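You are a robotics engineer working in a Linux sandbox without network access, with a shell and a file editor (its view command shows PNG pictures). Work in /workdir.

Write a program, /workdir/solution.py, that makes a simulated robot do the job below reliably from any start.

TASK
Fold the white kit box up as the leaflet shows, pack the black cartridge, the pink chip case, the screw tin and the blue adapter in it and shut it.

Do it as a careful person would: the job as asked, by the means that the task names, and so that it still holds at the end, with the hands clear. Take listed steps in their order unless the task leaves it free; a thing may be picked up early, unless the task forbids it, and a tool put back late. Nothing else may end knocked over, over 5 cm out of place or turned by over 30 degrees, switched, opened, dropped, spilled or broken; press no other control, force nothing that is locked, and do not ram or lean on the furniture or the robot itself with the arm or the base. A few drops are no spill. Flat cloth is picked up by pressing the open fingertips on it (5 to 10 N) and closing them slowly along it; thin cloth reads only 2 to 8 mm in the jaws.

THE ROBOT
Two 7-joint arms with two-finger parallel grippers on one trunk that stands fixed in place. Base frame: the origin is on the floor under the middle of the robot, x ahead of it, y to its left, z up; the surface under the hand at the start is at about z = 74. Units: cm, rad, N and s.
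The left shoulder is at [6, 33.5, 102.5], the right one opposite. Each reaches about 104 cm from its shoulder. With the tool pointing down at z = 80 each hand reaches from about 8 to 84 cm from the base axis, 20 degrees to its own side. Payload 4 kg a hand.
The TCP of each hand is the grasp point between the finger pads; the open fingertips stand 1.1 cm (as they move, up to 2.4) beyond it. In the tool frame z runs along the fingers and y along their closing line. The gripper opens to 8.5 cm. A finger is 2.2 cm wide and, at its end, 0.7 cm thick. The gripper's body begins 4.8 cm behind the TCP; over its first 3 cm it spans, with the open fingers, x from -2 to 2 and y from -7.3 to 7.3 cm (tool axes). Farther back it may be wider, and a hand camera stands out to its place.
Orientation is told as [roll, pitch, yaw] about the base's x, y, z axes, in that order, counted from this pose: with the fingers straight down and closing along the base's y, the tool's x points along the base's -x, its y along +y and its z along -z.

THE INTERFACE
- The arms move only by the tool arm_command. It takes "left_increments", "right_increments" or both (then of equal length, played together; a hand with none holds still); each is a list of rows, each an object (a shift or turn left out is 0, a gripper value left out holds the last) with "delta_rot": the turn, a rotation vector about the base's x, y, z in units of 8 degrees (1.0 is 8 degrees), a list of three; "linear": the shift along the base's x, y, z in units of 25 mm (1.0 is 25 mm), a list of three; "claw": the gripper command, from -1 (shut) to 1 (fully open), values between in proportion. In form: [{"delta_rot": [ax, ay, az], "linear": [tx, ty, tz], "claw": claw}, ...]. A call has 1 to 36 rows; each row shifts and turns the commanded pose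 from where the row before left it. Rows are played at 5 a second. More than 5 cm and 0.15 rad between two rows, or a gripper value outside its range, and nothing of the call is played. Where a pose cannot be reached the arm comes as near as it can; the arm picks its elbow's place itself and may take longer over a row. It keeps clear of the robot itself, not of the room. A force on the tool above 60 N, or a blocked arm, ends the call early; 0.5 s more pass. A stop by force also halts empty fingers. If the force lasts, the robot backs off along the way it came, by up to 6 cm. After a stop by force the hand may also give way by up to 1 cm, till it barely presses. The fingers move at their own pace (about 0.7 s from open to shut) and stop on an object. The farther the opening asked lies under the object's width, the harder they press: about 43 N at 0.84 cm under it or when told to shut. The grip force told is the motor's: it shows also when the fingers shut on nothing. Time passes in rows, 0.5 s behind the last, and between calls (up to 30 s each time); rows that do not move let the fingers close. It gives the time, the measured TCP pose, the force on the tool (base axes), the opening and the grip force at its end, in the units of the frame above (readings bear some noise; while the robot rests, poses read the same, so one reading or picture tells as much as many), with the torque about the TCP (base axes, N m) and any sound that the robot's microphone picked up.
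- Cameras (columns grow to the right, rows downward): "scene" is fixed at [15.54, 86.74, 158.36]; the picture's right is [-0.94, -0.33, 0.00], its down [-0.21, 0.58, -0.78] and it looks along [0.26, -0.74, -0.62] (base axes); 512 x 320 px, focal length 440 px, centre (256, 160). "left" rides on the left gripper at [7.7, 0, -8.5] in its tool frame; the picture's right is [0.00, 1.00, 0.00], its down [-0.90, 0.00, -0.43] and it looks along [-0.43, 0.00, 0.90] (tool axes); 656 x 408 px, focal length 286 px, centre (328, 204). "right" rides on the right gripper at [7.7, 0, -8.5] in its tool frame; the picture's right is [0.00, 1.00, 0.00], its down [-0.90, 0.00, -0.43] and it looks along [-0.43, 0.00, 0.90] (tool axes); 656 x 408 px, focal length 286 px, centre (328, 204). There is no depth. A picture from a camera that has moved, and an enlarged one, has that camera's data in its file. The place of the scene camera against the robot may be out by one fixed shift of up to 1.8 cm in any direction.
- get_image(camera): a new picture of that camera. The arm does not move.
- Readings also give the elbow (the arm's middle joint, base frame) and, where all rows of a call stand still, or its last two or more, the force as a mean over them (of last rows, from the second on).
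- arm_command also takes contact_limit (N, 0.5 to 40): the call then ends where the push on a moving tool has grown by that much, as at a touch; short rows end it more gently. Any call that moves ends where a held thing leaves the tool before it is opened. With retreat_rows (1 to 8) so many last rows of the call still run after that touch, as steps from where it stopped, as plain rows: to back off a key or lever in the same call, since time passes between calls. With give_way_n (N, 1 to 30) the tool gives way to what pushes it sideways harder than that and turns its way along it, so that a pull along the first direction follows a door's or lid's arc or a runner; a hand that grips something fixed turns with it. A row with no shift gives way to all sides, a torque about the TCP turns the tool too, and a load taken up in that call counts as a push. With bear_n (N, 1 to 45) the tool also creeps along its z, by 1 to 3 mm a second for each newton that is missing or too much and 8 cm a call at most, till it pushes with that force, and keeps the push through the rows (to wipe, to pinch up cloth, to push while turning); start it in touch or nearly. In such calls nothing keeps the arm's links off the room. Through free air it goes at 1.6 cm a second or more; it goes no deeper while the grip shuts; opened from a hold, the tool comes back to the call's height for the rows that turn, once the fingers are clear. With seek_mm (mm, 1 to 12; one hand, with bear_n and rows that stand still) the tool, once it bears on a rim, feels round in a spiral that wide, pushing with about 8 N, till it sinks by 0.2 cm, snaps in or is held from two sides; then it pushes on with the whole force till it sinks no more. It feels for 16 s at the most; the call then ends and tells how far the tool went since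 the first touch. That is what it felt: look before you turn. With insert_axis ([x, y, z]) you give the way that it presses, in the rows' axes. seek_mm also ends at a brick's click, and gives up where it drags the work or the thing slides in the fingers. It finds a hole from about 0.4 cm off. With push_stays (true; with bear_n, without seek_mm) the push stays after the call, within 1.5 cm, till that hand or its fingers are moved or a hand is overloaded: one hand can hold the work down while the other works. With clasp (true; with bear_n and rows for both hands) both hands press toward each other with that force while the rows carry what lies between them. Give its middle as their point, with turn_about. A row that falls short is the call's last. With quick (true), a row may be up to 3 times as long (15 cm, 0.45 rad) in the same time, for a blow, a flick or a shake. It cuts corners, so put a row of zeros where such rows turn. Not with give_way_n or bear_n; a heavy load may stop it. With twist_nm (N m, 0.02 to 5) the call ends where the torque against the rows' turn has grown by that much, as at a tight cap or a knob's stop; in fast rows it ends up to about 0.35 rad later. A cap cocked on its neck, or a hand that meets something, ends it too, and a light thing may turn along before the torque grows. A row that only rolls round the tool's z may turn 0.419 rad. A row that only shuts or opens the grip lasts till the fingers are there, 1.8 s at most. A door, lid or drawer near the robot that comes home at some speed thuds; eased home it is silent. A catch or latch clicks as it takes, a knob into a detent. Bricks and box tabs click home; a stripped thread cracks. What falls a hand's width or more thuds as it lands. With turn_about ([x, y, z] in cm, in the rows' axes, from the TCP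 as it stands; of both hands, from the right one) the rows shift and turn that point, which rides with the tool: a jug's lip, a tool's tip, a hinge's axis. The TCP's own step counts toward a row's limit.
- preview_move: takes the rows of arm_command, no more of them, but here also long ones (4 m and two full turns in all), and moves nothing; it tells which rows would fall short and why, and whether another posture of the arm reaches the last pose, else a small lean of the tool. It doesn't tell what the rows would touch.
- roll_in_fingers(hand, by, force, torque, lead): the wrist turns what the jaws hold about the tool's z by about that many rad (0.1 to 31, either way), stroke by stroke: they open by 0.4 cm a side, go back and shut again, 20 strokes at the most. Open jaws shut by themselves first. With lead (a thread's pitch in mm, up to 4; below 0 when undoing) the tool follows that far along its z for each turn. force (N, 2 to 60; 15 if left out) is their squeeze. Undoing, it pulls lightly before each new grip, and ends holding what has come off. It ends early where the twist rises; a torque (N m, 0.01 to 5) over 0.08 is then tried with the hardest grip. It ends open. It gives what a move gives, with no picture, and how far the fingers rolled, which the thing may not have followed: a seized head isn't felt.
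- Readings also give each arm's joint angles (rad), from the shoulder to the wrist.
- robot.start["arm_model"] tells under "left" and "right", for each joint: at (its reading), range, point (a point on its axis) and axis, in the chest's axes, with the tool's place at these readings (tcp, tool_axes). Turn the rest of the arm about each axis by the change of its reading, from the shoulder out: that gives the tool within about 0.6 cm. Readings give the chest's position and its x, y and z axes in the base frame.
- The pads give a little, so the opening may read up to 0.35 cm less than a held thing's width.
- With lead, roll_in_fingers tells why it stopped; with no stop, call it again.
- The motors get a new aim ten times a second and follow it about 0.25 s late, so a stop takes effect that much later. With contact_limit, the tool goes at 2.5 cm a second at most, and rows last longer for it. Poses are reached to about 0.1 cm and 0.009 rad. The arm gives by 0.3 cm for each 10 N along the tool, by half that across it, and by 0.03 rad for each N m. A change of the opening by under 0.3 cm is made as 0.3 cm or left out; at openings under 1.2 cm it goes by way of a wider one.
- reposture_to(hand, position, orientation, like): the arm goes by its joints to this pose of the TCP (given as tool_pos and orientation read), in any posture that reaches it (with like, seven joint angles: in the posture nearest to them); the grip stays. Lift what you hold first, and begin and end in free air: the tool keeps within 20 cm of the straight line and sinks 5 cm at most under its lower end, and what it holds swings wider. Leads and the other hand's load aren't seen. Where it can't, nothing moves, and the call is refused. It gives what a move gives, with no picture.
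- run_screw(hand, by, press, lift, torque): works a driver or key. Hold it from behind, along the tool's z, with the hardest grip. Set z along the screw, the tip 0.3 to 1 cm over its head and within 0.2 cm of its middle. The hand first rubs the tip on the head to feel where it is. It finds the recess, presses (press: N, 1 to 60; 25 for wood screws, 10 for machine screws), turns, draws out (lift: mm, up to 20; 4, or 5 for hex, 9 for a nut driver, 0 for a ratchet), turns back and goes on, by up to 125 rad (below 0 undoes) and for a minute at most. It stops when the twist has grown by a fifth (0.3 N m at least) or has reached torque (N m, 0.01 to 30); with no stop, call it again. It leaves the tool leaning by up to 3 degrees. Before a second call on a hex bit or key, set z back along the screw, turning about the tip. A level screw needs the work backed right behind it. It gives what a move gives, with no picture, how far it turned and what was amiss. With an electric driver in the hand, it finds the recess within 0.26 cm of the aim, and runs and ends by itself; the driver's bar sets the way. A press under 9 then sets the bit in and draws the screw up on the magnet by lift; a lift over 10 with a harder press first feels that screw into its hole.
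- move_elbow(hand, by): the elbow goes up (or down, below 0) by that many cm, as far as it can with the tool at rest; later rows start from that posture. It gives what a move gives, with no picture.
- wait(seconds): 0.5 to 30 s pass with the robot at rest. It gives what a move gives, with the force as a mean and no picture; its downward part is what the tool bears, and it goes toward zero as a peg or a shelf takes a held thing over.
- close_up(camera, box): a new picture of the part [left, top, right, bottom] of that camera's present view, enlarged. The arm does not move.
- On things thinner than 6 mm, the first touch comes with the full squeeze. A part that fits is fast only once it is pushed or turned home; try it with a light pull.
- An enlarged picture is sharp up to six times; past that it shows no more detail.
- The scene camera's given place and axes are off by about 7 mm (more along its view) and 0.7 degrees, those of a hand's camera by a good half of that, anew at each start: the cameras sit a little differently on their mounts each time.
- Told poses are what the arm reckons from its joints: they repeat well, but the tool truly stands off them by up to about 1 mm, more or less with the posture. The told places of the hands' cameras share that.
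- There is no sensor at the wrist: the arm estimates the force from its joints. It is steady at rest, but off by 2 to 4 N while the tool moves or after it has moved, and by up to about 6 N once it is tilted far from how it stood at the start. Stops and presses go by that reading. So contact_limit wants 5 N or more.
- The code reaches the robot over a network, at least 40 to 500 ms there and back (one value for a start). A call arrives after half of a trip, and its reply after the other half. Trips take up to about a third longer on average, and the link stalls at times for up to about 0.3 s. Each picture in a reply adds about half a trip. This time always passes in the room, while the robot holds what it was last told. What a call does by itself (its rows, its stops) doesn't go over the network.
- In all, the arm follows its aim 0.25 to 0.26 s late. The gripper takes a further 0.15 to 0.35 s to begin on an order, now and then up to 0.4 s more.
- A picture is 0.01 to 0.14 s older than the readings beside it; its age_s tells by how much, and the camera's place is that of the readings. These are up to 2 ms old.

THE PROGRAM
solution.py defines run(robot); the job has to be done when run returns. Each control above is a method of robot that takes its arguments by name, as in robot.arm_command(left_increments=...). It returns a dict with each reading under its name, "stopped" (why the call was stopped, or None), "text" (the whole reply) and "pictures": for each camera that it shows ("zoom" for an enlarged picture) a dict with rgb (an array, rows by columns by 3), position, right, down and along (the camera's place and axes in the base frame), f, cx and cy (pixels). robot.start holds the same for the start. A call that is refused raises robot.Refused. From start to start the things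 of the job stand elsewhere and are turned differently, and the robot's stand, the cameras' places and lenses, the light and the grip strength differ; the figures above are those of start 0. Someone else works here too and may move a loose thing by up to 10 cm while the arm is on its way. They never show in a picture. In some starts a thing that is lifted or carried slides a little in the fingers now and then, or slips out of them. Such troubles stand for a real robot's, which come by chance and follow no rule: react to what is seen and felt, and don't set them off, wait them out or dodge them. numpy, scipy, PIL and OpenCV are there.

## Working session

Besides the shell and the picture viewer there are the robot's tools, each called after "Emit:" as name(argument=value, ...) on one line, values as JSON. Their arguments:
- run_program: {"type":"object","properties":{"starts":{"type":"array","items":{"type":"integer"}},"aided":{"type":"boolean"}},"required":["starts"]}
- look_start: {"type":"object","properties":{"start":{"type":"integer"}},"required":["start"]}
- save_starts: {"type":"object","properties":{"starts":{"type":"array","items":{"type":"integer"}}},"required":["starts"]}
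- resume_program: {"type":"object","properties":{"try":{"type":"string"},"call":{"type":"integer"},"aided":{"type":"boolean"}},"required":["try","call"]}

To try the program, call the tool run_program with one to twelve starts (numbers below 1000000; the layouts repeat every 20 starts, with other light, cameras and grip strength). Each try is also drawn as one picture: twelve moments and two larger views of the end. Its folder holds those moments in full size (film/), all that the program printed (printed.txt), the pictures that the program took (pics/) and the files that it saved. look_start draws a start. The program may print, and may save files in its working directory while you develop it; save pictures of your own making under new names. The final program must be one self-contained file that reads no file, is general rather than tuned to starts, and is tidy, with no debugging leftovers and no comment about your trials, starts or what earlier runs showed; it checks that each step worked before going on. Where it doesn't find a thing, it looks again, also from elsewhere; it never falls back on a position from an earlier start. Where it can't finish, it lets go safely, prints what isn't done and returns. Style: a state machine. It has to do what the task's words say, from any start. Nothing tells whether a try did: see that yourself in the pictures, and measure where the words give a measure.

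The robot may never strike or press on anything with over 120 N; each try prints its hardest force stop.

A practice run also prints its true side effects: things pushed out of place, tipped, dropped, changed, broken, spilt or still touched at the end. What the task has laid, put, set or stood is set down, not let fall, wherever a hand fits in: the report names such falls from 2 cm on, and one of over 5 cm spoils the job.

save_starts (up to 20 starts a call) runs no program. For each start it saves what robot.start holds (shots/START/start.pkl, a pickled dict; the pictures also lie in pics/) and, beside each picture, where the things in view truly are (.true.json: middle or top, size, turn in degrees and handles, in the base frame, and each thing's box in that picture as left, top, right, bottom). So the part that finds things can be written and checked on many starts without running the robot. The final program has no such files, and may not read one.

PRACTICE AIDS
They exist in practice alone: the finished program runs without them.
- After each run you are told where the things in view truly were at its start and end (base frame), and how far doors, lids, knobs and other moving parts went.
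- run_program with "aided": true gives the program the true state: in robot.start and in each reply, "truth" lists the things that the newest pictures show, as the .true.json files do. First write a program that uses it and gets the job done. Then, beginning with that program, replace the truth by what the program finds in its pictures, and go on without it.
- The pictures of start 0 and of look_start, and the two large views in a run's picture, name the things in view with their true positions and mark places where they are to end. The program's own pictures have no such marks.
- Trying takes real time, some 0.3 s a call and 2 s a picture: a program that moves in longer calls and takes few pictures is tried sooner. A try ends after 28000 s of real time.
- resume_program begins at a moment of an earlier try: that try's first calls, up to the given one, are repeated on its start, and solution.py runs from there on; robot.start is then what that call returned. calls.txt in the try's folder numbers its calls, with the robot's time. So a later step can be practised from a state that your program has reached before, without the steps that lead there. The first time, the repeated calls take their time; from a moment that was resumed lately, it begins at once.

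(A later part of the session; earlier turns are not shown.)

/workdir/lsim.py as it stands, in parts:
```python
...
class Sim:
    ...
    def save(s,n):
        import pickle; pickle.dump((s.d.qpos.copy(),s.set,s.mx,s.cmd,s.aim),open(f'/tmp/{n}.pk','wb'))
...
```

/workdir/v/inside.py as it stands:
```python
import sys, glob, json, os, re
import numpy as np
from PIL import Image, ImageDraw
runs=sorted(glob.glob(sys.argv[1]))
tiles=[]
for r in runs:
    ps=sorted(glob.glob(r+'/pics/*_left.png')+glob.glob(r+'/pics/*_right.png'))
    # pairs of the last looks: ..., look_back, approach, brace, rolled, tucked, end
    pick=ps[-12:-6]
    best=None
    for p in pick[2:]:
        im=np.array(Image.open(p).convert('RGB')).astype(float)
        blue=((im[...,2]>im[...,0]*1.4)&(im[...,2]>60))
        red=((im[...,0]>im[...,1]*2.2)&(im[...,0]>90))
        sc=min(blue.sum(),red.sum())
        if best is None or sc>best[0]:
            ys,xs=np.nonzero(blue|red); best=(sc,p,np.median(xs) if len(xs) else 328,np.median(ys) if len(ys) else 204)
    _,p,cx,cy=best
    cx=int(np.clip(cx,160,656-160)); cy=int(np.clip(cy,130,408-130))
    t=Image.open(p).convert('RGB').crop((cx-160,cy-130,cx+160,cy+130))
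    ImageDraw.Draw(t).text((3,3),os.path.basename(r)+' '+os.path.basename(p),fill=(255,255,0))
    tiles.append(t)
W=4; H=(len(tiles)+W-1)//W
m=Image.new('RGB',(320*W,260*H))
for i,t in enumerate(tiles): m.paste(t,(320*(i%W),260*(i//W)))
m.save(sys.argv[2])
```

Emit:
run_program(starts=[90,91,92,93,94,95,96,97,98,99])

```text
start 90: the program ran to its end; ended at 893 s after 415 calls; force stops 0; side effects: none; picture: runs/083_start90/film.png
truly, at the start (base frame, cm): white kit box middle [44.5, -4.0, 74.1], turned -126.0 degrees; black cartridge middle [50.5, 24.6, 74.9], turned -168.0 degrees; white kit box inside top [44.6, -4.1, 74.3], turned -126.0 degrees; pink chip case middle [64.0, 11.9, 75.0], turned -135.0 degrees; screw tin middle [37.0, -34.5, 75.0], turned 103.0 degrees; blue adapter middle [43.1, -26.4, 74.8], turned 90.0 degrees; white kit box left side middle [50.9, 4.8, 74.1], turned to 0.0 degrees (shut 90.0, open 0.0); white kit box left front ear middle [42.9, 10.5, 74.1], turned to -0.0 degrees (shut 90.0, open 0.0); white kit box left back ear middle [58.5, -0.9, 74.1], turned to 0.0 degrees (shut 90.0, open 0.0); white kit box front wall middle [36.7, 1.7, 74.1], turned to -0.0 degrees (shut 90.0, open 0.0); white kit box wall top middle [34.7, 3.1, 74.1], turned to -0.0 degrees (shut 90.0, open 0.0); white kit box inner wall middle [32.8, 4.6, 74.1], turned to 0.0 degrees (shut 90.0, open 0.0); white kit box right lid wing middle [54.0, -23.0, 74.1], turned to 0.0 degrees (shut 90.0, open 0.0); white kit box right back ear middle [45.8, -18.3, 74.1], turned to 0.0 degrees (shut 90.0, open 0.0); white kit box back wall middle [52.2, -9.6, 74.1], turned to -0.0 degrees (shut 90.0, open 0.0); white kit box left lid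 wing middle [65.5, -7.2, 74.1], turned to 0.0 degrees (shut 90.0, open 0.0)
truly, at the end (base frame, cm): white kit box inside top [40.8, -3.7, 74.3], turned -128.0 degrees; white kit box wall top middle [35.1, 0.8, 78.5], turned to 87.1 degrees (shut 90.0, open 0.0); white kit box front wall middle [34.8, 1.0, 76.3], turned to 89.3 degrees (shut 90.0, open 0.0); white kit box inner wall middle [35.4, 0.6, 76.4], turned to 92.0 degrees (shut 90.0, open 0.0); white kit box lid flap middle [35.7, 0.4, 76.3], turned to 88.3 degrees (shut 90.0, open 0.0); white kit box lid middle [41.1, -3.9, 78.2], turned to 91.9 degrees (shut 90.0, open 0.0); white kit box back wall middle [46.5, -8.2, 76.3], turned to 89.9 degrees (shut 90.0, open 0.0); white kit box right lid wing middle [35.9, -10.1, 76.6], turned to 94.6 degrees (shut 90.0, open 0.0); white kit box left lid wing middle [45.9, 2.6, 76.6], turned to 92.5 degrees (shut 90.0, open 0.0); white kit box right side middle [35.3, -10.4, 76.3], turned to 89.2 degrees (shut 90.0, open 0.0); white kit box left side middle [46.1, 3.2, 76.3], turned to 89.2 degrees (shut 90.0, open 0.0); leaflet middle [83.7, -14.0, 87.3], turned -91.0 degrees; joystick cover middle [44.5, -48.0, 76.3], turned -88.0 degrees; fire button middle [32.5, -44.5, 75.4], turned -90.0 degrees
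truly, parts that move: white kit box left side turns from 90 (shut) to 0 (open) degrees: 0 at the start, 0 to 144.2 on the way, 89.2 at the end; white kit box left front ear turns from 90 (shut) to 0 (open) degrees: -0 at the start, -22.5 to 146 on the way, 89.5 at the end; white kit box left back ear turns from 90 (shut) to 0 (open) degrees: 0 at the start, -22.4 to 146.2 on the way, 89.5 at the end; white kit box front wall turns from 90 (shut) to 0 (open) degrees: -0 at the start, -0.1 to 90.7 on the way, 89.3 at the end; white kit box wall top turns from 90 (shut) to 0 (open) degrees: -0 at the start, -0 to 98.5 on the way, 87.1 at the end; white kit box inner wall turns from 90 (shut) to 0 (open) degrees: 0 at the start, -0.3 to 103.4 on the way, 92 at the end; white kit box right lid wing turns from 90 (shut) to 0 (open) degrees: 0 at the start, -0.3 to 161.6 on the way, 94.6 at the end; white kit box right back ear turns from 90 (shut) to 0 (open) degrees: 0 at the start, -26.1 to 146.4 on the way, 89.5 at the end
pack a part: the screw tin is not in sight
The box is folded, packed and shut.

start 91: the program ran to its end; ended at 833 s after 409 calls; force stops 0; side effects: none; picture: runs/083_start91/film.png
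truly, at the start (base frame, cm): white kit box middle [41.9, -1.6, 74.1], turned -90.0 degrees; black cartridge middle [61.0, 20.5, 74.9], turned -152.0 degrees; white kit box inside top [42.0, -1.6, 74.3], turned -90.0 degrees; pink chip case middle [37.5, 18.4, 75.0], turned 159.0 degrees; screw tin middle [25.6, -18.6, 75.0], turned 112.0 degrees; blue adapter middle [39.5, -20.8, 74.8], turned 168.0 degrees; white kit box left back ear middle [51.4, 9.1, 74.1], turned to 0.0 degrees (shut 90.0, open 0.0); white kit box left side middle [41.9, 9.2, 74.1], turned to 0.0 degrees (shut 90.0, open 0.0); white kit box left lid wing middle [60.8, 8.1, 74.1], turned to 0.0 degrees (shut 90.0, open 0.0); white kit box right back ear middle [51.3, -12.5, 74.1], turned to 0.0 degrees (shut 90.0, open 0.0); white kit box right side middle [41.8, -12.5, 74.1], turned to 0.0 degrees (shut 90.0, open 0.0); white kit box right lid wing middle [60.7, -11.6, 74.1], turned to 0.0 degrees (shut 90.0, open 0.0); white kit box left front ear middle [32.2, 9.2, 74.1], turned to -0.0 degrees (shut 90.0, open 0.0); joystick cover middle [44.5, -38.0, 76.3], turned -88.0 degrees; white kit box back wall middle [51.4, -1.7, 74.1], turned to -0.0 degrees (shut 90.0, open 0.0); white kit box lid middle [60.5, -1.8, 74.1], turned to 0.0 degrees (shut 90.0, open 0.0)
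truly, at the end (base frame, cm): white kit box inside top [41.1, -3.5, 74.3], turned -118.0 degrees; white kit box wall top middle [34.6, -0.1, 78.5], turned to 87.2 degrees (shut 90.0, open 0.0); white kit box front wall middle [34.4, 0.1, 76.3], turned to 89.3 degrees (shut 90.0, open 0.0); white kit box inner wall middle [35.0, -0.3, 76.4], turned to 91.9 degrees (shut 90.0, open 0.0); white kit box lid flap middle [35.3, -0.4, 76.3], turned to 88.2 degrees (shut 90.0, open 0.0); white kit box lid middle [41.4, -3.6, 78.2], turned to 92.0 degrees (shut 90.0, open 0.0); white kit box back wall middle [47.5, -6.8, 76.3], turned to 90.0 degrees (shut 90.0, open 0.0); white kit box right lid wing middle [37.4, -10.7, 76.6], turned to 92.8 degrees (shut 90.0, open 0.0); white kit box left lid wing middle [44.9, 3.5, 76.6], turned to 98.0 degrees (shut 90.0, open 0.0); white kit box right side middle [36.9, -11.1, 76.3], turned to 89.3 degrees (shut 90.0, open 0.0); white kit box left side middle [45.0, 4.3, 76.3], turned to 89.3 degrees (shut 90.0, open 0.0); leaflet middle [82.9, -0.8, 87.3], turned -91.0 degrees; joystick cover middle [44.5, -38.0, 76.3], turned -88.0 degrees; fire button middle [32.5, -34.5, 75.4], turned -90.0 degrees; fire button middle [32.5, -40.9, 75.4], turned -90.0 degrees
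truly, parts that move: white kit box left back ear turns from 90 (shut) to 0 (open) degrees: 0 at the start, -27.9 to 147.8 on the way, 89.5 at the end; white kit box left side turns from 90 (shut) to 0 (open) degrees: 0 at the start, -0.1 to 146.6 on the way, 89.3 at the end; white kit box left lid wing turns from 90 (shut) to 0 (open) degrees: 0 at the start, -0.7 to 168.1 on the way, 98 at the end; white kit box right back ear turns from 90 (shut) to 0 (open) degrees: 0 at the start, -27.7 to 144.1 on the way, 89.5 at the end; white kit box right side turns from 90 (shut) to 0 (open) degrees: 0 at the start, -0.1 to 146.1 on the way, 89.3 at the end; white kit box right lid wing turns from 90 (shut) to 0 (open) degrees: 0 at the start, -0.6 to 161.9 on the way, 92.8 at the end; white kit box left front ear turns from 90 (shut) to 0 (open) degrees: -0 at the start, -27.9 to 147.4 on the way, 89.5 at the end; white kit box back wall turns from 90 (shut) to 0 (open) degrees: -0 at the start, -0.1 to 90.6 on the way, 90 at the end
The box is folded, packed and shut.

start 92: the program ran to its end; ended at 1022 s after 410 calls; force stops 0; side effects: none; picture: runs/083_start92/film.png
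truly, at the start (base frame, cm): white kit box middle [45.1, 3.5, 74.2], turned 9.0 degrees; black cartridge middle [68.0, 25.1, 74.9], turned 120.0 degrees; white kit box inside top [45.1, 3.6, 74.3], turned 9.0 degrees; pink chip case middle [60.6, 10.4, 75.0], turned 120.0 degrees; screw tin middle [64.7, -28.9, 75.0], turned 20.0 degrees; blue adapter middle [62.9, -13.9, 74.8], turned -59.0 degrees; white kit box right lid wing middle [51.8, 23.7, 74.1], turned to 0.0 degrees (shut 90.0, open 0.0); white kit box lid middle [42.2, 21.9, 74.1], turned to 0.1 degrees (shut 90.0, open 0.0); white kit box right back ear middle [54.3, 14.6, 74.2], turned to 0.0 degrees (shut 90.0, open 0.0); white kit box lid flap middle [40.8, 30.4, 74.1], turned to 0.0 degrees (shut 90.0, open 0.0); white kit box back wall middle [43.6, 12.9, 74.2], turned to -0.1 degrees (shut 90.0, open 0.0); white kit box inner wall middle [47.4, -10.9, 74.2], turned to 0.0 degrees (shut 90.0, open 0.0); white kit box left lid wing middle [32.4, 20.6, 74.1], turned to 0.0 degrees (shut 90.0, open 0.0); white kit box wall top middle [47.0, -8.4, 74.2], turned to 0.0 degrees (shut 90.0, open 0.0); white kit box right side middle [55.8, 5.2, 74.2], turned to -0.0 degrees (shut 90.0, open 0.0); white kit box left back ear middle [33.0, 11.1, 74.2], turned to 0.0 degrees (shut 90.0, open 0.0)
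truly, at the end (base frame, cm): white kit box inside top [43.0, 1.0, 74.3], turned -58.0 degrees; white kit box wall top middle [36.8, -2.8, 78.5], turned to 87.3 degrees (shut 90.0, open 0.0); white kit box front wall middle [36.5, -3.0, 76.3], turned to 89.3 degrees (shut 90.0, open 0.0); white kit box inner wall middle [37.1, -2.6, 76.4], turned to 91.7 degrees (shut 90.0, open 0.0); white kit box lid flap middle [37.4, -2.4, 76.3], turned to 88.2 degrees (shut 90.0, open 0.0); white kit box lid middle [43.3, 1.2, 78.2], turned to 92.0 degrees (shut 90.0, open 0.0); white kit box back wall middle [49.1, 4.9, 76.3], turned to 89.8 degrees (shut 90.0, open 0.0); white kit box left lid wing middle [38.8, 8.0, 76.6], turned to 92.9 degrees (shut 90.0, open 0.0); white kit box right lid wing middle [47.4, -5.8, 76.6], turned to 93.3 degrees (shut 90.0, open 0.0); white kit box left side middle [38.2, 8.3, 76.3], turned to 89.2 degrees (shut 90.0, open 0.0); white kit box right side middle [47.4, -6.4, 76.3], turned to 89.2 degrees (shut 90.0, open 0.0); leaflet middle [84.0, 2.6, 87.3], turned -92.0 degrees; fire button middle [37.5, -39.5, 75.4], turned -90.0 degrees; nylon spacer middle [56.1, 46.7, 74.7], turned -90.0 degrees
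truly, parts that move: white kit box right lid wing turns from 90 (shut) to 0 (open) degrees: 0 at the start, 0 to 161.6 on the way, 93.3 at the end; white kit box lid turns from 90 (shut) to 0 (open) degrees: 0.1 at the start, -0.3 to 92 on the way, 92 at the end; white kit box right back ear turns from 90 (shut) to 0 (open) degrees: 0 at the start, -16.4 to 145.2 on the way, 89.5 at the end; white kit box lid flap turns from 90 (shut) to 0 (open) degrees: 0 at the start, 0 to 101.4 on the way, 88.2 at the end; white kit box back wall turns from 90 (shut) to 0 (open) degrees: -0.1 at the start, -0.2 to 90.6 on the way, 89.8 at the end; white kit box inner wall turns from 90 (shut) to 0 (open) degrees: 0 at the start, 0 to 108.8 on the way, 91.7 at the end; white kit box left lid wing turns from 90 (shut) to 0 (open) degrees: 0 at the start, 0 to 161.9 on the way, 92.9 at the end; white kit box wall top turns from 90 (shut) to 0 (open) degrees: 0 at the start, 0 to 98.4 on the way, 87.3 at the end
The box is folded, packed and shut.

start 93: the program ran to its end; ended at 929 s after 416 calls; force stops 0; side effects: none; picture: runs/083_start93/film.png
truly, at the start (base frame, cm): white kit box middle [49.2, -6.2, 74.2], turned -99.0 degrees; black cartridge middle [55.7, 14.3, 74.9], turned 17.0 degrees; white kit box inside top [49.4, -6.2, 74.3], turned -99.0 degrees; pink chip case middle [72.9, 12.9, 75.0], turned -172.0 degrees; screw tin middle [36.5, -34.1, 75.0], turned 98.0 degrees; blue adapter middle [48.4, -27.1, 74.8], turned -58.0 degrees; joystick cover middle [49.5, -48.0, 76.3], turned -88.0 degrees; fire button middle [37.5, -44.5, 75.4], turned -90.0 degrees; fire button middle [37.5, -50.9, 75.4], turned -90.0 degrees; white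 kit box left front ear middle [41.4, 6.1, 74.2], turned to -0.0 degrees (shut 90.0, open 0.0); white kit box right back ear middle [56.8, -18.4, 74.2], turned to 0.0 degrees (shut 90.0, open 0.0); white kit box left side middle [51.0, 4.5, 74.2], turned to -0.0 degrees (shut 90.0, open 0.0); white kit box right side middle [47.5, -16.8, 74.2], turned to -0.0 degrees (shut 90.0, open 0.0); joystick ball middle [35.5, -57.5, 75.6], turned -90.0 degrees; white kit box right lid wing middle [66.3, -19.0, 74.1], turned to 0.0 degrees (shut 90.0, open 0.0); white kit box front wall middle [39.8, -4.6, 74.2], turned to -0.0 degrees (shut 90.0, open 0.0)
truly, at the end (base frame, cm): white kit box inside top [43.8, -2.4, 74.3], turned -121.0 degrees; white kit box wall top middle [37.6, 1.3, 78.5], turned to 86.5 degrees (shut 90.0, open 0.0); white kit box inner wall middle [37.9, 1.1, 76.4], turned to 92.5 degrees (shut 90.0, open 0.0); white kit box front wall middle [37.3, 1.5, 76.3], turned to 89.3 degrees (shut 90.0, open 0.0); white kit box lid middle [44.1, -2.6, 78.2], turned to 92.1 degrees (shut 90.0, open 0.0); white kit box lid flap middle [38.2, 1.0, 76.3], turned to 88.1 degrees (shut 90.0, open 0.0); white kit box back wall middle [50.0, -6.1, 76.3], turned to 89.9 degrees (shut 90.0, open 0.0); white kit box right lid wing middle [39.7, -9.4, 76.6], turned to 93.1 degrees (shut 90.0, open 0.0); white kit box left lid wing middle [48.1, 4.5, 76.6], turned to 94.0 degrees (shut 90.0, open 0.0); white kit box right side middle [39.2, -9.8, 76.3], turned to 89.3 degrees (shut 90.0, open 0.0); white kit box left side middle [48.1, 5.1, 76.3], turned to 89.3 degrees (shut 90.0, open 0.0); leaflet middle [89.3, -8.7, 87.3], turned -85.0 degrees; joystick cover middle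 [49.5, -48.0, 76.3], turned -88.0 degrees
truly, parts that move: white kit box left front ear turns from 90 (shut) to 0 (open) degrees: -0 at the start, -27.9 to 145.6 on the way, 89.5 at the end; white kit box right back ear turns from 90 (shut) to 0 (open) degrees: 0 at the start, -27.9 to 141.1 on the way, 89.5 at the end; white kit box left side turns from 90 (shut) to 0 (open) degrees: -0 at the start, -0 to 146.5 on the way, 89.3 at the end; white kit box right side turns from 90 (shut) to 0 (open) degrees: -0 at the start, -0 to 146.5 on the way, 89.3 at the end; white kit box right lid wing turns from 90 (shut) to 0 (open) degrees: 0 at the start, 0 to 161.7 on the way, 93.1 at the end; white kit box front wall turns from 90 (shut) to 0 (open) degrees: -0 at the start, -0.1 to 90.7 on the way, 89.3 at the end; white kit box right front ear turns from 90 (shut) to 0 (open) degrees: -0 at the start, -27.9 to 145.2 on the way, 89.5 at the end; white kit box wall top turns from 90 (shut) to 0 (open) degrees: 0 at the start, 0 to 98.5 on the way, 86.5 at the end
pack a part: the pink chip case is not in sight
The box is folded, packed and shut.

start 94: the program ran to its end; ended at 1078 s after 444 calls; force stops 0; side effects: none; picture: runs/083_start94/film.png
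truly, at the start (base frame, cm): white kit box middle [51.9, -6.9, 74.1], turned -73.0 degrees; black cartridge middle [68.3, 19.9, 74.9], turned 141.0 degrees; white kit box inside top [52.1, -6.9, 74.3], turned -73.0 degrees; pink chip case middle [42.7, 12.7, 75.0], turned -37.0 degrees; screw tin middle [65.4, -38.7, 75.0], turned 109.0 degrees; blue adapter middle [57.7, -29.5, 74.8], turned -96.0 degrees; joystick cover middle [54.5, -48.0, 76.3], turned -88.0 degrees; white kit box right front ear middle [45.8, -20.1, 74.1], turned to -0.0 degrees (shut 90.0, open 0.0); white kit box right side middle [55.2, -17.2, 74.1], turned to 0.0 degrees (shut 90.0, open 0.0); fire button middle [42.5, -44.5, 75.4], turned -90.0 degrees; white kit box left side middle [48.7, 3.4, 74.1], turned to 0.0 degrees (shut 90.0, open 0.0); white kit box left front ear middle [39.4, 0.5, 74.1], turned to -0.0 degrees (shut 90.0, open 0.0); white kit box right back ear middle [64.2, -14.3, 74.1], turned to 0.0 degrees (shut 90.0, open 0.0); white kit box left back ear middle [57.8, 6.2, 74.1], turned to 0.0 degrees (shut 90.0, open 0.0); fire button middle [42.5, -50.9, 75.4], turned -90.0 degrees; white kit box front wall middle [42.8, -9.8, 74.1], turned to -0.0 degrees (shut 90.0, open 0.0)
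truly, at the end (base frame, cm): white kit box inside top [48.6, -9.2, 74.3], turned -40.0 degrees; white kit box wall top middle [43.9, -14.8, 78.5], turned to 81.9 degrees (shut 90.0, open 0.0); white kit box inner wall middle [44.1, -14.5, 76.4], turned to 97.1 degrees (shut 90.0, open 0.0); white kit box front wall middle [43.7, -15.1, 76.3], turned to 89.4 degrees (shut 90.0, open 0.0); white kit box lid flap middle [44.3, -14.2, 76.2], turned to 88.1 degrees (shut 90.0, open 0.0); white kit box lid middle [48.8, -9.0, 78.2], turned to 92.1 degrees (shut 90.0, open 0.0); white kit box back wall middle [53.2, -3.7, 76.3], turned to 90.0 degrees (shut 90.0, open 0.0); white kit box left lid wing middle [42.4, -3.9, 76.6], turned to 92.5 degrees (shut 90.0, open 0.0); white kit box right lid wing middle [54.8, -14.4, 76.6], turned to 92.9 degrees (shut 90.0, open 0.0); white kit box left side middle [41.8, -3.8, 76.3], turned to 89.3 degrees (shut 90.0, open 0.0); white kit box right side middle [55.1, -15.0, 76.3], turned to 89.3 degrees (shut 90.0, open 0.0); leaflet middle [93.6, -3.7, 87.3], turned -80.0 degrees; joystick cover middle [54.5, -48.0, 76.3], turned -88.0 degrees
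truly, parts that move: white kit box right front ear turns from 90 (shut) to 0 (open) degrees: -0 at the start, -22 to 146.6 on the way, 89.5 at the end; white kit box right side turns from 90 (shut) to 0 (open) degrees: 0 at the start, 0 to 144 on the way, 89.3 at the end; white kit box left side turns from 90 (shut) to 0 (open) degrees: 0 at the start, 0 to 146 on the way, 89.3 at the end; white kit box left front ear turns from 90 (shut) to 0 (open) degrees: -0 at the start, -27.6 to 144.3 on the way, 89.5 at the end; white kit box right back ear turns from 90 (shut) to 0 (open) degrees: 0 at the start, -22 to 143.9 on the way, 89.5 at the end; white kit box left back ear turns from 90 (shut) to 0 (open) degrees: 0 at the start, -27.5 to 145.4 on the way, 89.5 at the end; white kit box front wall turns from 90 (shut) to 0 (open) degrees: -0 at the start, -0.1 to 90.7 on the way, 89.4 at the end; white kit box inner wall turns from 90 (shut) to 0 (open) degrees: 0 at the start, -0.4 to 108.3 on the way, 97.1 at the end
The box is folded, packed and shut.

start 95: the program ran to its end; ended at 1040 s after 441 calls; force stops 0; side effects: none; picture: runs/083_start95/film.png
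truly, at the start (base frame, cm): white kit box middle [41.4, -2.5, 74.1], turned -65.0 degrees; black cartridge middle [56.7, 21.7, 74.9], turned 87.0 degrees; white kit box inside top [41.6, -2.5, 74.3], turned -65.0 degrees; pink chip case middle [45.4, 21.3, 75.0], turned 178.0 degrees; screw tin middle [41.1, -25.1, 75.0], turned -144.0 degrees; blue adapter middle [57.4, -20.8, 74.8], turned -18.0 degrees; white kit box right side middle [45.9, -12.4, 74.1], turned to 0.0 degrees (shut 90.0, open 0.0); white kit box right back ear middle [54.6, -8.4, 74.1], turned to 0.0 degrees (shut 90.0, open 0.0); white kit box right front ear middle [37.0, -16.4, 74.1], turned to -0.0 degrees (shut 90.0, open 0.0); joystick cover middle [49.5, -43.0, 76.3], turned -88.0 degrees; white kit box left back ear middle [45.5, 11.3, 74.1], turned to 0.0 degrees (shut 90.0, open 0.0); white kit box right lid wing middle [62.7, -3.5, 74.1], turned to 0.0 degrees (shut 90.0, open 0.0); fire button middle [37.5, -39.5, 75.4], turned -90.0 degrees; white kit box back wall middle [50.1, 1.5, 74.1], turned to -0.0 degrees (shut 90.0, open 0.0); white kit box left side middle [36.9, 7.3, 74.1], turned to 0.0 degrees (shut 90.0, open 0.0); white kit box front wall middle [32.7, -6.5, 74.1], turned to -0.0 degrees (shut 90.0, open 0.0)
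truly, at the end (base frame, cm): white kit box inside top [50.0, -8.6, 74.3], turned -45.0 degrees; white kit box wall top middle [44.8, -13.7, 78.5], turned to 87.6 degrees (shut 90.0, open 0.0); white kit box front wall middle [44.6, -14.0, 76.3], turned to 89.3 degrees (shut 90.0, open 0.0); white kit box inner wall middle [45.1, -13.5, 76.4], turned to 91.4 degrees (shut 90.0, open 0.0); white kit box lid flap middle [45.3, -13.2, 76.2], turned to 87.7 degrees (shut 90.0, open 0.0); white kit box lid middle [50.2, -8.3, 78.2], turned to 92.4 degrees (shut 90.0, open 0.0); white kit box back wall middle [55.1, -3.5, 76.3], turned to 89.9 degrees (shut 90.0, open 0.0); white kit box right lid wing middle [55.7, -14.2, 76.5], turned to 96.8 degrees (shut 90.0, open 0.0); white kit box left lid wing middle [44.3, -2.7, 76.5], turned to 92.5 degrees (shut 90.0, open 0.0); white kit box right side middle [56.0, -14.8, 76.3], turned to 89.3 degrees (shut 90.0, open 0.0); white kit box left side middle [43.7, -2.6, 76.3], turned to 89.3 degrees (shut 90.0, open 0.0); fire button middle [37.5, -39.5, 75.4], turned -90.0 degrees; leaflet middle [90.8, -9.8, 87.3], turned -87.0 degrees; joystick cover middle [49.5, -43.0, 76.3], turned -88.0 degrees; fire button middle [37.5, -45.9, 75.4], turned -90.0 degrees
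truly, parts that move: white kit box right side turns from 90 (shut) to 0 (open) degrees: 0 at the start, 0 to 145.8 on the way, 89.3 at the end; white kit box right back ear turns from 90 (shut) to 0 (open) degrees: 0 at the start, -26.9 to 147.3 on the way, 89.5 at the end; white kit box right front ear turns from 90 (shut) to 0 (open) degrees: -0 at the start, -27 to 145.3 on the way, 89.5 at the end; white kit box left back ear turns from 90 (shut) to 0 (open) degrees: 0 at the start, -26.1 to 147.4 on the way, 89.5 at the end; white kit box right lid wing turns from 90 (shut) to 0 (open) degrees: 0 at the start, -0.4 to 169.9 on the way, 96.8 at the end; white kit box back wall turns from 90 (shut) to 0 (open) degrees: -0 at the start, -0.1 to 90.6 on the way, 89.9 at the end; white kit box left side turns from 90 (shut) to 0 (open) degrees: 0 at the start, 0 to 145.5 on the way, 89.3 at the end; white kit box front wall turns from 90 (shut) to 0 (open) degrees: -0 at the start, -0 to 90.7 on the way, 89.3 at the end
pack a part: a move was stopped (stopped in row 6 (left hand): the held thing left the tool; the commanded pose is now the measured one)
pack a part: a move was stopped (stopped in row 15 (left hand): the held thing left the tool; the commanded pose is now the measured one)
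The box is folded, packed and shut.

start 96: the program ran to its end; ended at 915 s after 380 calls; force stops 0; side effects: none; picture: runs/083_start96/film.png
truly, at the start (base frame, cm): white kit box middle [48.2, -5.9, 74.1], turned -106.0 degrees; black cartridge middle [34.2, 12.6, 74.9], turned 40.0 degrees; white kit box inside top [48.3, -6.0, 74.3], turned -106.0 degrees; pink chip case middle [53.1, 27.0, 75.0], turned 174.0 degrees; screw tin middle [42.8, -27.0, 75.0], turned -26.0 degrees; blue adapter middle [58.9, -31.2, 74.8], turned 12.0 degrees; white kit box right back ear middle [54.3, -18.9, 74.1], turned to 0.0 degrees (shut 90.0, open 0.0); white kit box left front ear middle [41.8, 7.2, 74.1], turned to -0.0 degrees (shut 90.0, open 0.0); white kit box right side middle [45.1, -16.3, 74.1], turned to 0.0 degrees (shut 90.0, open 0.0); joystick cover middle [49.5, -43.0, 76.3], turned -88.0 degrees; white kit box left side middle [51.2, 4.5, 74.1], turned to 0.0 degrees (shut 90.0, open 0.0); white kit box right lid wing middle [63.6, -20.6, 74.1], turned to 0.0 degrees (shut 90.0, open 0.0); fire button middle [37.5, -39.5, 75.4], turned -90.0 degrees; white kit box right front ear middle [35.7, -13.5, 74.1], turned to -0.0 degrees (shut 90.0, open 0.0); white kit box back wall middle [57.4, -8.6, 74.1], turned to -0.0 degrees (shut 90.0, open 0.0); white kit box wall top middle [36.6, -2.5, 74.1], turned to -0.0 degrees (shut 90.0, open 0.0)
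truly, at the end (base frame, cm): white kit box inside top [43.2, -1.9, 74.3], turned -121.0 degrees; white kit box wall top middle [37.0, 1.9, 78.5], turned to 85.6 degrees (shut 90.0, open 0.0); white kit box inner wall middle [37.3, 1.7, 76.4], turned to 93.4 degrees (shut 90.0, open 0.0); white kit box front wall middle [36.7, 2.0, 76.3], turned to 89.3 degrees (shut 90.0, open 0.0); white kit box lid flap middle [37.6, 1.5, 76.3], turned to 87.8 degrees (shut 90.0, open 0.0); white kit box lid middle [43.5, -2.0, 78.2], turned to 92.4 degrees (shut 90.0, open 0.0); white kit box back wall middle [49.4, -5.6, 76.3], turned to 89.6 degrees (shut 90.0, open 0.0); white kit box right lid wing middle [39.2, -8.8, 76.6], turned to 95.2 degrees (shut 90.0, open 0.0); white kit box left lid wing middle [47.5, 5.0, 76.6], turned to 93.5 degrees (shut 90.0, open 0.0); white kit box right side middle [38.6, -9.2, 76.3], turned to 89.3 degrees (shut 90.0, open 0.0); white kit box left side middle [47.5, 5.7, 76.3], turned to 89.3 degrees (shut 90.0, open 0.0); leaflet middle [88.2, 5.8, 87.3], turned -90.0 degrees; joystick cover middle [49.5, -43.0, 76.3], turned -88.0 degrees; fire button middle [37.5, -39.5, 75.4], turned -90.0 degrees
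truly, parts that move: white kit box right back ear turns from 90 (shut) to 0 (open) degrees: 0 at the start, -27.9 to 143.4 on the way, 89.5 at the end; white kit box left front ear turns from 90 (shut) to 0 (open) degrees: -0 at the start, -24 to 148.6 on the way, 89.5 at the end; white kit box right side turns from 90 (shut) to 0 (open) degrees: 0 at the start, 0 to 146.5 on the way, 89.3 at the end; white kit box left side turns from 90 (shut) to 0 (open) degrees: 0 at the start, 0 to 144.8 on the way, 89.3 at the end; white kit box right lid wing turns from 90 (shut) to 0 (open) degrees: 0 at the start, -0.6 to 165.5 on the way, 95.2 at the end; white kit box right front ear turns from 90 (shut) to 0 (open) degrees: -0 at the start, -27.9 to 147.3 on the way, 89.5 at the end; white kit box back wall turns from 90 (shut) to 0 (open) degrees: -0 at the start, -0.1 to 90.6 on the way, 89.6 at the end; white kit box wall top turns from 90 (shut) to 0 (open) degrees: -0 at the start, -0 to 98.5 on the way, 85.6 at the end
The box is folded, packed and shut.

start 97: the program ran to its end; ended at 776 s after 369 calls; force stops 0; side effects: none; picture: runs/083_start97/film.png
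truly, at the start (base frame, cm): white kit box middle [44.6, -3.1, 74.2], turned -75.0 degrees; black cartridge middle [54.9, 21.1, 74.9], turned 125.0 degrees; white kit box inside top [44.8, -3.0, 74.3], turned -75.0 degrees; pink chip case middle [64.3, 31.4, 75.0], turned -90.0 degrees; screw tin middle [52.9, -26.7, 75.0], turned -172.0 degrees; blue adapter middle [41.3, -27.3, 74.8], turned -38.0 degrees; white kit box left back ear middle [51.1, 9.8, 74.2], turned to 0.0 degrees (shut 90.0, open 0.0); white kit box left lid wing middle [60.5, 11.2, 74.1], turned to 0.0 degrees (shut 90.0, open 0.0); nylon spacer middle [56.1, 46.7, 74.7], turned -90.0 degrees; white kit box right side middle [47.3, -13.5, 74.2], turned to -0.0 degrees (shut 90.0, open 0.0); white kit box left side middle [41.9, 7.4, 74.2], turned to -0.0 degrees (shut 90.0, open 0.0); white kit box right front ear middle [37.9, -16.0, 74.2], turned to -0.0 degrees (shut 90.0, open 0.0); joystick cover middle [49.5, -43.0, 76.3], turned -88.0 degrees; white kit box right back ear middle [56.5, -11.1, 74.2], turned to 0.0 degrees (shut 90.0, open 0.0); nylon spacer middle [55.7, 51.0, 74.7], turned -90.0 degrees; fire button middle [37.5, -39.5, 75.4], turned -90.0 degrees
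truly, at the end (base frame, cm): white kit box inside top [42.2, -3.2, 74.3], turned -118.0 degrees; white kit box wall top middle [35.7, 0.2, 78.5], turned to 87.3 degrees (shut 90.0, open 0.0); white kit box front wall middle [35.4, 0.4, 76.3], turned to 89.3 degrees (shut 90.0, open 0.0); white kit box lid flap middle [36.4, -0.1, 76.4], turned to 88.4 degrees (shut 90.0, open 0.0); white kit box inner wall middle [36.1, 0.1, 76.4], turned to 91.8 degrees (shut 90.0, open 0.0); white kit box lid middle [42.5, -3.3, 78.3], turned to 91.7 degrees (shut 90.0, open 0.0); white kit box back wall middle [48.6, -6.5, 76.3], turned to 89.6 degrees (shut 90.0, open 0.0); white kit box right lid wing middle [38.5, -10.4, 76.7], turned to 92.4 degrees (shut 90.0, open 0.0); white kit box left lid wing middle [46.0, 3.9, 76.7], turned to 95.7 degrees (shut 90.0, open 0.0); white kit box right side middle [38.0, -10.8, 76.3], turned to 89.2 degrees (shut 90.0, open 0.0); white kit box left side middle [46.1, 4.6, 76.3], turned to 89.2 degrees (shut 90.0, open 0.0); joystick cover middle [49.5, -43.0, 76.3], turned -88.0 degrees; leaflet middle [90.6, 3.6, 87.3], turned -92.0 degrees; fire button middle [37.5, -39.5, 75.4], turned -90.0 degrees
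truly, parts that move: white kit box left back ear turns from 90 (shut) to 0 (open) degrees: 0 at the start, -27.9 to 141.3 on the way, 89.5 at the end; white kit box left lid wing turns from 90 (shut) to 0 (open) degrees: 0 at the start, -0.5 to 166.7 on the way, 95.7 at the end; white kit box right side turns from 90 (shut) to 0 (open) degrees: -0 at the start, -0 to 145.2 on the way, 89.2 at the end; white kit box left side turns from 90 (shut) to 0 (open) degrees: -0 at the start, -0.1 to 146.6 on the way, 89.2 at the end; white kit box right front ear turns from 90 (shut) to 0 (open) degrees: -0 at the start, -25.2 to 147.8 on the way, 89.5 at the end; white kit box right back ear turns from 90 (shut) to 0 (open) degrees: 0 at the start, -25.1 to 148.5 on the way, 89.5 at the end; white kit box wall top turns from 90 (shut) to 0 (open) degrees: 0 at the start, 0 to 98.6 on the way, 87.3 at the end; white kit box inner wall turns from 90 (shut) to 0 (open) degrees: 0 at the start, 0 to 102.7 on the way, 91.8 at the end
The box is folded, packed and shut.

start 98: the program ran to its end; ended at 1001 s after 440 calls; force stops 0; side effects: none; picture: runs/083_start98/film.png
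truly, at the start (base frame, cm): white kit box middle [49.4, -14.6, 74.1], turned -61.0 degrees; black cartridge middle [64.7, 15.4, 74.9], turned -32.0 degrees; white kit box inside top [49.6, -14.5, 74.3], turned -61.0 degrees; pink chip case middle [46.6, 8.3, 75.0], turned -166.0 degrees; screw tin middle [30.8, -29.8, 75.0], turned -123.0 degrees; blue adapter middle [56.8, -34.0, 74.8], turned 90.0 degrees; joystick cover middle [49.5, -48.0, 76.3], turned -88.0 degrees; white kit box right front ear middle [46.0, -28.7, 74.1], turned to -0.0 degrees (shut 90.0, open 0.0); white kit box right side middle [54.6, -24.1, 74.1], turned to 0.0 degrees (shut 90.0, open 0.0); white kit box left lid wing middle [61.3, 3.1, 74.1], turned to 0.0 degrees (shut 90.0, open 0.0); white kit box left back ear middle [52.6, -0.5, 74.1], turned to 0.0 degrees (shut 90.0, open 0.0); fire button middle [37.5, -44.5, 75.4], turned -90.0 degrees; fire button middle [37.5, -50.9, 75.4], turned -90.0 degrees; white kit box left side middle [44.2, -5.1, 74.1], turned to 0.0 degrees (shut 90.0, open 0.0); white kit box front wall middle [41.0, -19.2, 74.1], turned to -0.0 degrees (shut 90.0, open 0.0); white kit box right back ear middle [63.0, -19.5, 74.1], turned to 0.0 degrees (shut 90.0, open 0.0)
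truly, at the end (base frame, cm): white kit box inside top [48.1, -16.4, 74.3], turned -36.0 degrees; white kit box wall top middle [43.8, -22.3, 78.5], turned to 81.6 degrees (shut 90.0, open 0.0); white kit box inner wall middle [44.0, -22.0, 76.4], turned to 97.3 degrees (shut 90.0, open 0.0); white kit box front wall middle [43.6, -22.6, 76.3], turned to 89.4 degrees (shut 90.0, open 0.0); white kit box lid flap middle [44.2, -21.7, 76.3], turned to 88.4 degrees (shut 90.0, open 0.0); white kit box lid middle [48.3, -16.2, 78.2], turned to 91.8 degrees (shut 90.0, open 0.0); white kit box back wall middle [52.4, -10.6, 76.3], turned to 90.0 degrees (shut 90.0, open 0.0); white kit box left lid wing middle [41.6, -11.6, 76.6], turned to 93.2 degrees (shut 90.0, open 0.0); white kit box right lid wing middle [54.7, -21.1, 76.6], turned to 95.3 degrees (shut 90.0, open 0.0); white kit box left side middle [41.0, -11.4, 76.3], turned to 89.2 degrees (shut 90.0, open 0.0); white kit box right side middle [55.0, -21.7, 76.3], turned to 89.2 degrees (shut 90.0, open 0.0); fire button middle [37.5, -44.5, 75.4], turned -90.0 degrees; leaflet middle [87.9, -0.9, 87.3], turned -92.0 degrees; joystick cover middle [49.5, -48.0, 76.3], turned -88.0 degrees
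truly, parts that move: white kit box right front ear turns from 90 (shut) to 0 (open) degrees: -0 at the start, -21.9 to 146.2 on the way, 89.5 at the end; white kit box right side turns from 90 (shut) to 0 (open) degrees: 0 at the start, 0 to 144 on the way, 89.2 at the end; white kit box left lid wing turns from 90 (shut) to 0 (open) degrees: 0 at the start, -0.3 to 161.6 on the way, 93.2 at the end; white kit box left back ear turns from 90 (shut) to 0 (open) degrees: 0 at the start, -24.6 to 146.5 on the way, 89.5 at the end; white kit box left side turns from 90 (shut) to 0 (open) degrees: 0 at the start, 0 to 145 on the way, 89.2 at the end; white kit box front wall turns from 90 (shut) to 0 (open) degrees: -0 at the start, -0.1 to 90.7 on the way, 89.4 at the end; white kit box right back ear turns from 90 (shut) to 0 (open) degrees: 0 at the start, -21.8 to 144.8 on the way, 89.5 at the end; white kit box inner wall turns from 90 (shut) to 0 (open) degrees: 0 at the start, 0 to 106.8 on the way, 97.3 at the end
The box is folded, packed and shut.

start 99: the program ran to its end; ended at 895 s after 391 calls; force stops 0; side effects: none; picture: runs/083_start99/film.png
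truly, at the start (base frame, cm): white kit box middle [39.9, -13.1, 74.1], turned -98.0 degrees; black cartridge middle [59.0, 5.6, 74.9], turned -141.0 degrees; white kit box inside top [40.1, -13.1, 74.3], turned -98.0 degrees; pink chip case middle [50.0, 11.2, 75.0], turned 54.0 degrees; screw tin middle [32.8, -34.4, 75.0], turned 178.0 degrees; blue adapter middle [50.9, -36.3, 74.8], turned -17.0 degrees; joystick cover middle [44.5, -53.0, 76.3], turned -88.0 degrees; white kit box right back ear middle [47.8, -25.1, 74.1], turned to 0.0 degrees (shut 90.0, open 0.0); white kit box right lid wing middle [57.2, -25.5, 74.1], turned to 0.0 degrees (shut 90.0, open 0.0); fire button middle [32.5, -49.5, 75.4], turned -90.0 degrees; white kit box left side middle [41.5, -2.4, 74.1], turned to 0.0 degrees (shut 90.0, open 0.0); white kit box right side middle [38.4, -23.8, 74.1], turned to 0.0 degrees (shut 90.0, open 0.0); white kit box left back ear middle [50.9, -3.8, 74.1], turned to 0.0 degrees (shut 90.0, open 0.0); white kit box left front ear middle [31.8, -1.0, 74.1], turned to -0.0 degrees (shut 90.0, open 0.0); white kit box lid middle [58.4, -15.7, 74.1], turned to 0.0 degrees (shut 90.0, open 0.0); white kit box back wall middle [49.4, -14.4, 74.1], turned to -0.0 degrees (shut 90.0, open 0.0)
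truly, at the end (base frame, cm): white kit box inside top [38.8, -3.8, 74.3], turned -115.0 degrees; white kit box wall top middle [32.2, -0.7, 78.5], turned to 86.6 degrees (shut 90.0, open 0.0); white kit box front wall middle [31.9, -0.6, 76.3], turned to 89.3 degrees (shut 90.0, open 0.0); white kit box inner wall middle [32.5, -0.9, 76.4], turned to 92.5 degrees (shut 90.0, open 0.0); white kit box lid flap middle [32.9, -1.0, 76.2], turned to 87.6 degrees (shut 90.0, open 0.0); white kit box lid middle [39.1, -4.0, 78.2], turned to 92.6 degrees (shut 90.0, open 0.0); white kit box back wall middle [45.4, -6.9, 76.3], turned to 89.8 degrees (shut 90.0, open 0.0); white kit box right lid wing middle [35.5, -11.2, 76.5], turned to 94.4 degrees (shut 90.0, open 0.0); white kit box right side middle [35.0, -11.6, 76.3], turned to 89.3 degrees (shut 90.0, open 0.0); white kit box left lid wing middle [42.3, 3.4, 76.5], turned to 95.0 degrees (shut 90.0, open 0.0); white kit box left side middle [42.3, 4.1, 76.3], turned to 89.3 degrees (shut 90.0, open 0.0); leaflet middle [81.6, -11.0, 87.3], turned -82.0 degrees
truly, parts that move: white kit box right back ear turns from 90 (shut) to 0 (open) degrees: 0 at the start, -21.1 to 144.3 on the way, 89.5 at the end; white kit box right lid wing turns from 90 (shut) to 0 (open) degrees: 0 at the start, 0 to 166.4 on the way, 94.4 at the end; white kit box left side turns from 90 (shut) to 0 (open) degrees: 0 at the start, 0 to 146.5 on the way, 89.3 at the end; white kit box right side turns from 90 (shut) to 0 (open) degrees: 0 at the start, 0 to 143.7 on the way, 89.3 at the end; white kit box left back ear turns from 90 (shut) to 0 (open) degrees: 0 at the start, -27.9 to 143 on the way, 89.5 at the end; white kit box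 left front ear turns from 90 (shut) to 0 (open) degrees: -0 at the start, -27.9 to 147.1 on the way, 89.5 at the end; white kit box lid turns from 90 (shut) to 0 (open) degrees: 0 at the start, 0 to 92.6 on the way, 92.6 at the end; white kit box back wall turns from 90 (shut) to 0 (open) degrees: -0 at the start, -0.1 to 90.6 on the way, 89.8 at the end
The box is folded, packed and shut.
```

```bash
cd /workdir; cmp solution.py keep/solution083.py && echo same; wc -l solution.py; ls runs | tail -12; python3 v/inside.py 'runs/083_*' /tmp/in.png; ls -la /tmp/in.png
```

```text
same
2077 solution.py
081_start79
082_start77
083_start90
083_start91
083_start92
083_start93
083_start94
083_start95
083_start96
083_start97
083_start98
083_start99
-rw-r--r-- 1 agent agent 1078222 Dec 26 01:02 /tmp/in.png
```

View /tmp/in.png

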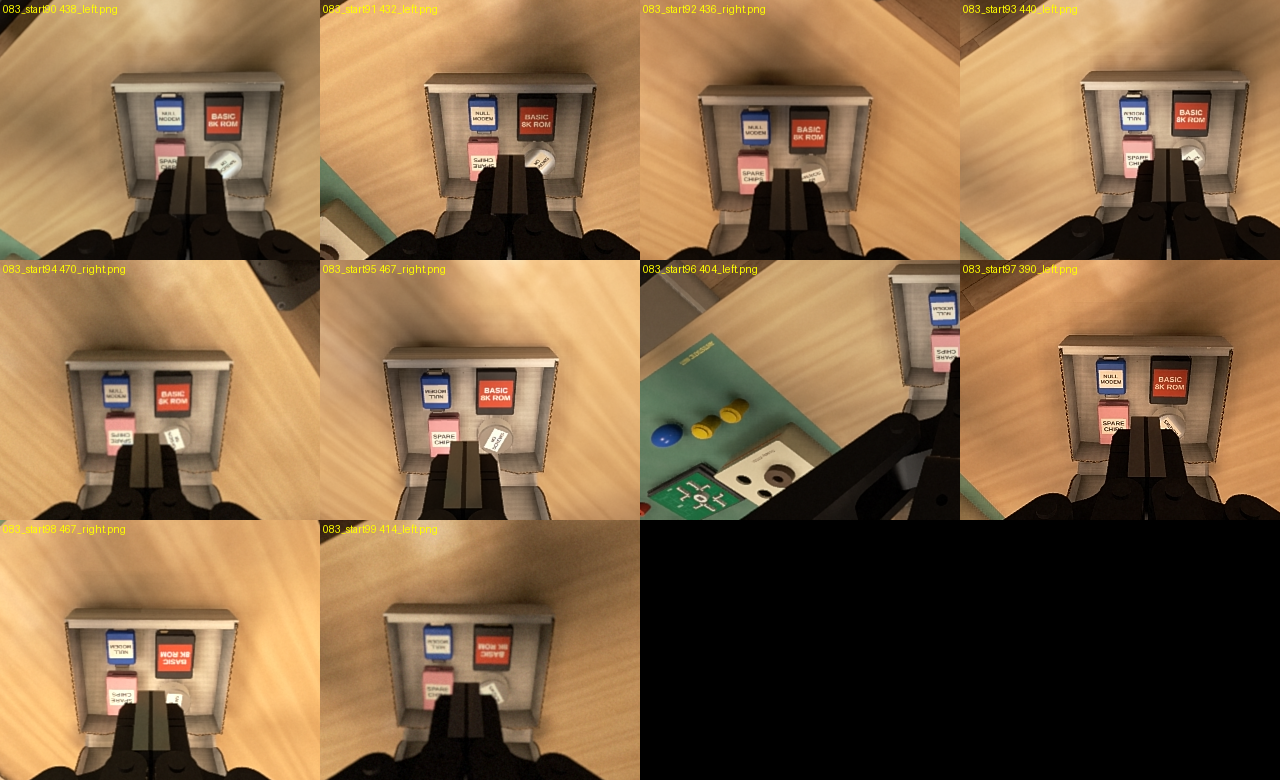

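```bash
cd /workdir; ls runs/083_start95 | head -20; cat runs/083_start95/printed.txt | head -80; cat v/inside.py
```

```text
calls.txt
film
film.png
pics
printed.txt
solution.py
pack a part: a move was stopped (stopped in row 6 (left hand): the held thing left the tool; the commanded pose is now the measured one)
pack a part: a move was stopped (stopped in row 15 (left hand): the held thing left the tool; the commanded pose is now the measured one)
The box is folded, packed and shut.
import sys, glob, json, os, re
import numpy as np
from PIL import Image, ImageDraw
runs=sorted(glob.glob(sys.argv[1]))
tiles=[]
for r in runs:
    ps=sorted(glob.glob(r+'/pics/*_left.png')+glob.glob(r+'/pics/*_right.png'))
    # pairs of the last looks: ..., look_back, approach, brace, rolled, tucked, end
    pick=ps[-12:-6]
    best=None
    for p in pick[2:]:
        im=np.array(Image.open(p).convert('RGB')).astype(float)
        blue=((im[...,2]>im[...,0]*1.4)&(im[...,2]>60))
        red=((im[...,0]>im[...,1]*2.2)&(im[...,0]>90))
        sc=min(blue.sum(),red.sum())
        if best is None or sc>best[0]:
            ys,xs=np.nonzero(blue|red); best=(sc,p,np.median(xs) if len(xs) else 328,np.median(ys) if len(ys) else 204)
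    _,p,cx,cy=best
    cx=int(np.clip(cx,160,656-160)); cy=int(np.clip(cy,130,408-130))
    t=Image.open(p).convert('RGB').crop((cx-160,cy-130,cx+160,cy+130))
    ImageDraw.Draw(t).text((3,3),os.path.basename(r)+' '+os.path.basename(p),fill=(255,255,0))
    tiles.append(t)
W=4; H=(len(tiles)+W-1)//W
m=Image.new('RGB',(320*W,260*H))
for i,t in enumerate(tiles): m.paste(t,(320*(i%W),260*(i//W)))
m.save(sys.argv[2])
```

```bash
cd /workdir; ls runs/083_start96/pics/*.png | tail -14; python3 - <<'E'
from PIL import Image
import glob
ps=sorted(glob.glob('runs/083_start96/pics/*_left.png')+glob.glob('runs/083_start96/pics/*_right.png'))[-12:-4]
m=Image.new('RGB',(656*2,408*2))
for i,p in enumerate(ps[2:6]): m.paste(Image.open(p).convert('RGB'),(656*(i%2),408*(i//2))); print(p)
m.save('/tmp/in96.png')
E
```

```text
runs/083_start96/pics/394_left.png
runs/083_start96/pics/395_right.png
runs/083_start96/pics/400_left.png
runs/083_start96/pics/401_right.png
runs/083_start96/pics/404_left.png
runs/083_start96/pics/405_right.png
runs/083_start96/pics/409_left.png
runs/083_start96/pics/410_right.png
runs/083_start96/pics/417_left.png
runs/083_start96/pics/418_right.png
runs/083_start96/pics/422_left.png
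runs/083_start96/pics/423_right.png
runs/083_start96/pics/429_left.png
runs/083_start96/pics/430_right.png
runs/083_start96/pics/404_left.png
runs/083_start96/pics/405_right.png
runs/083_start96/pics/409_left.png
runs/083_start96/pics/410_right.png
```

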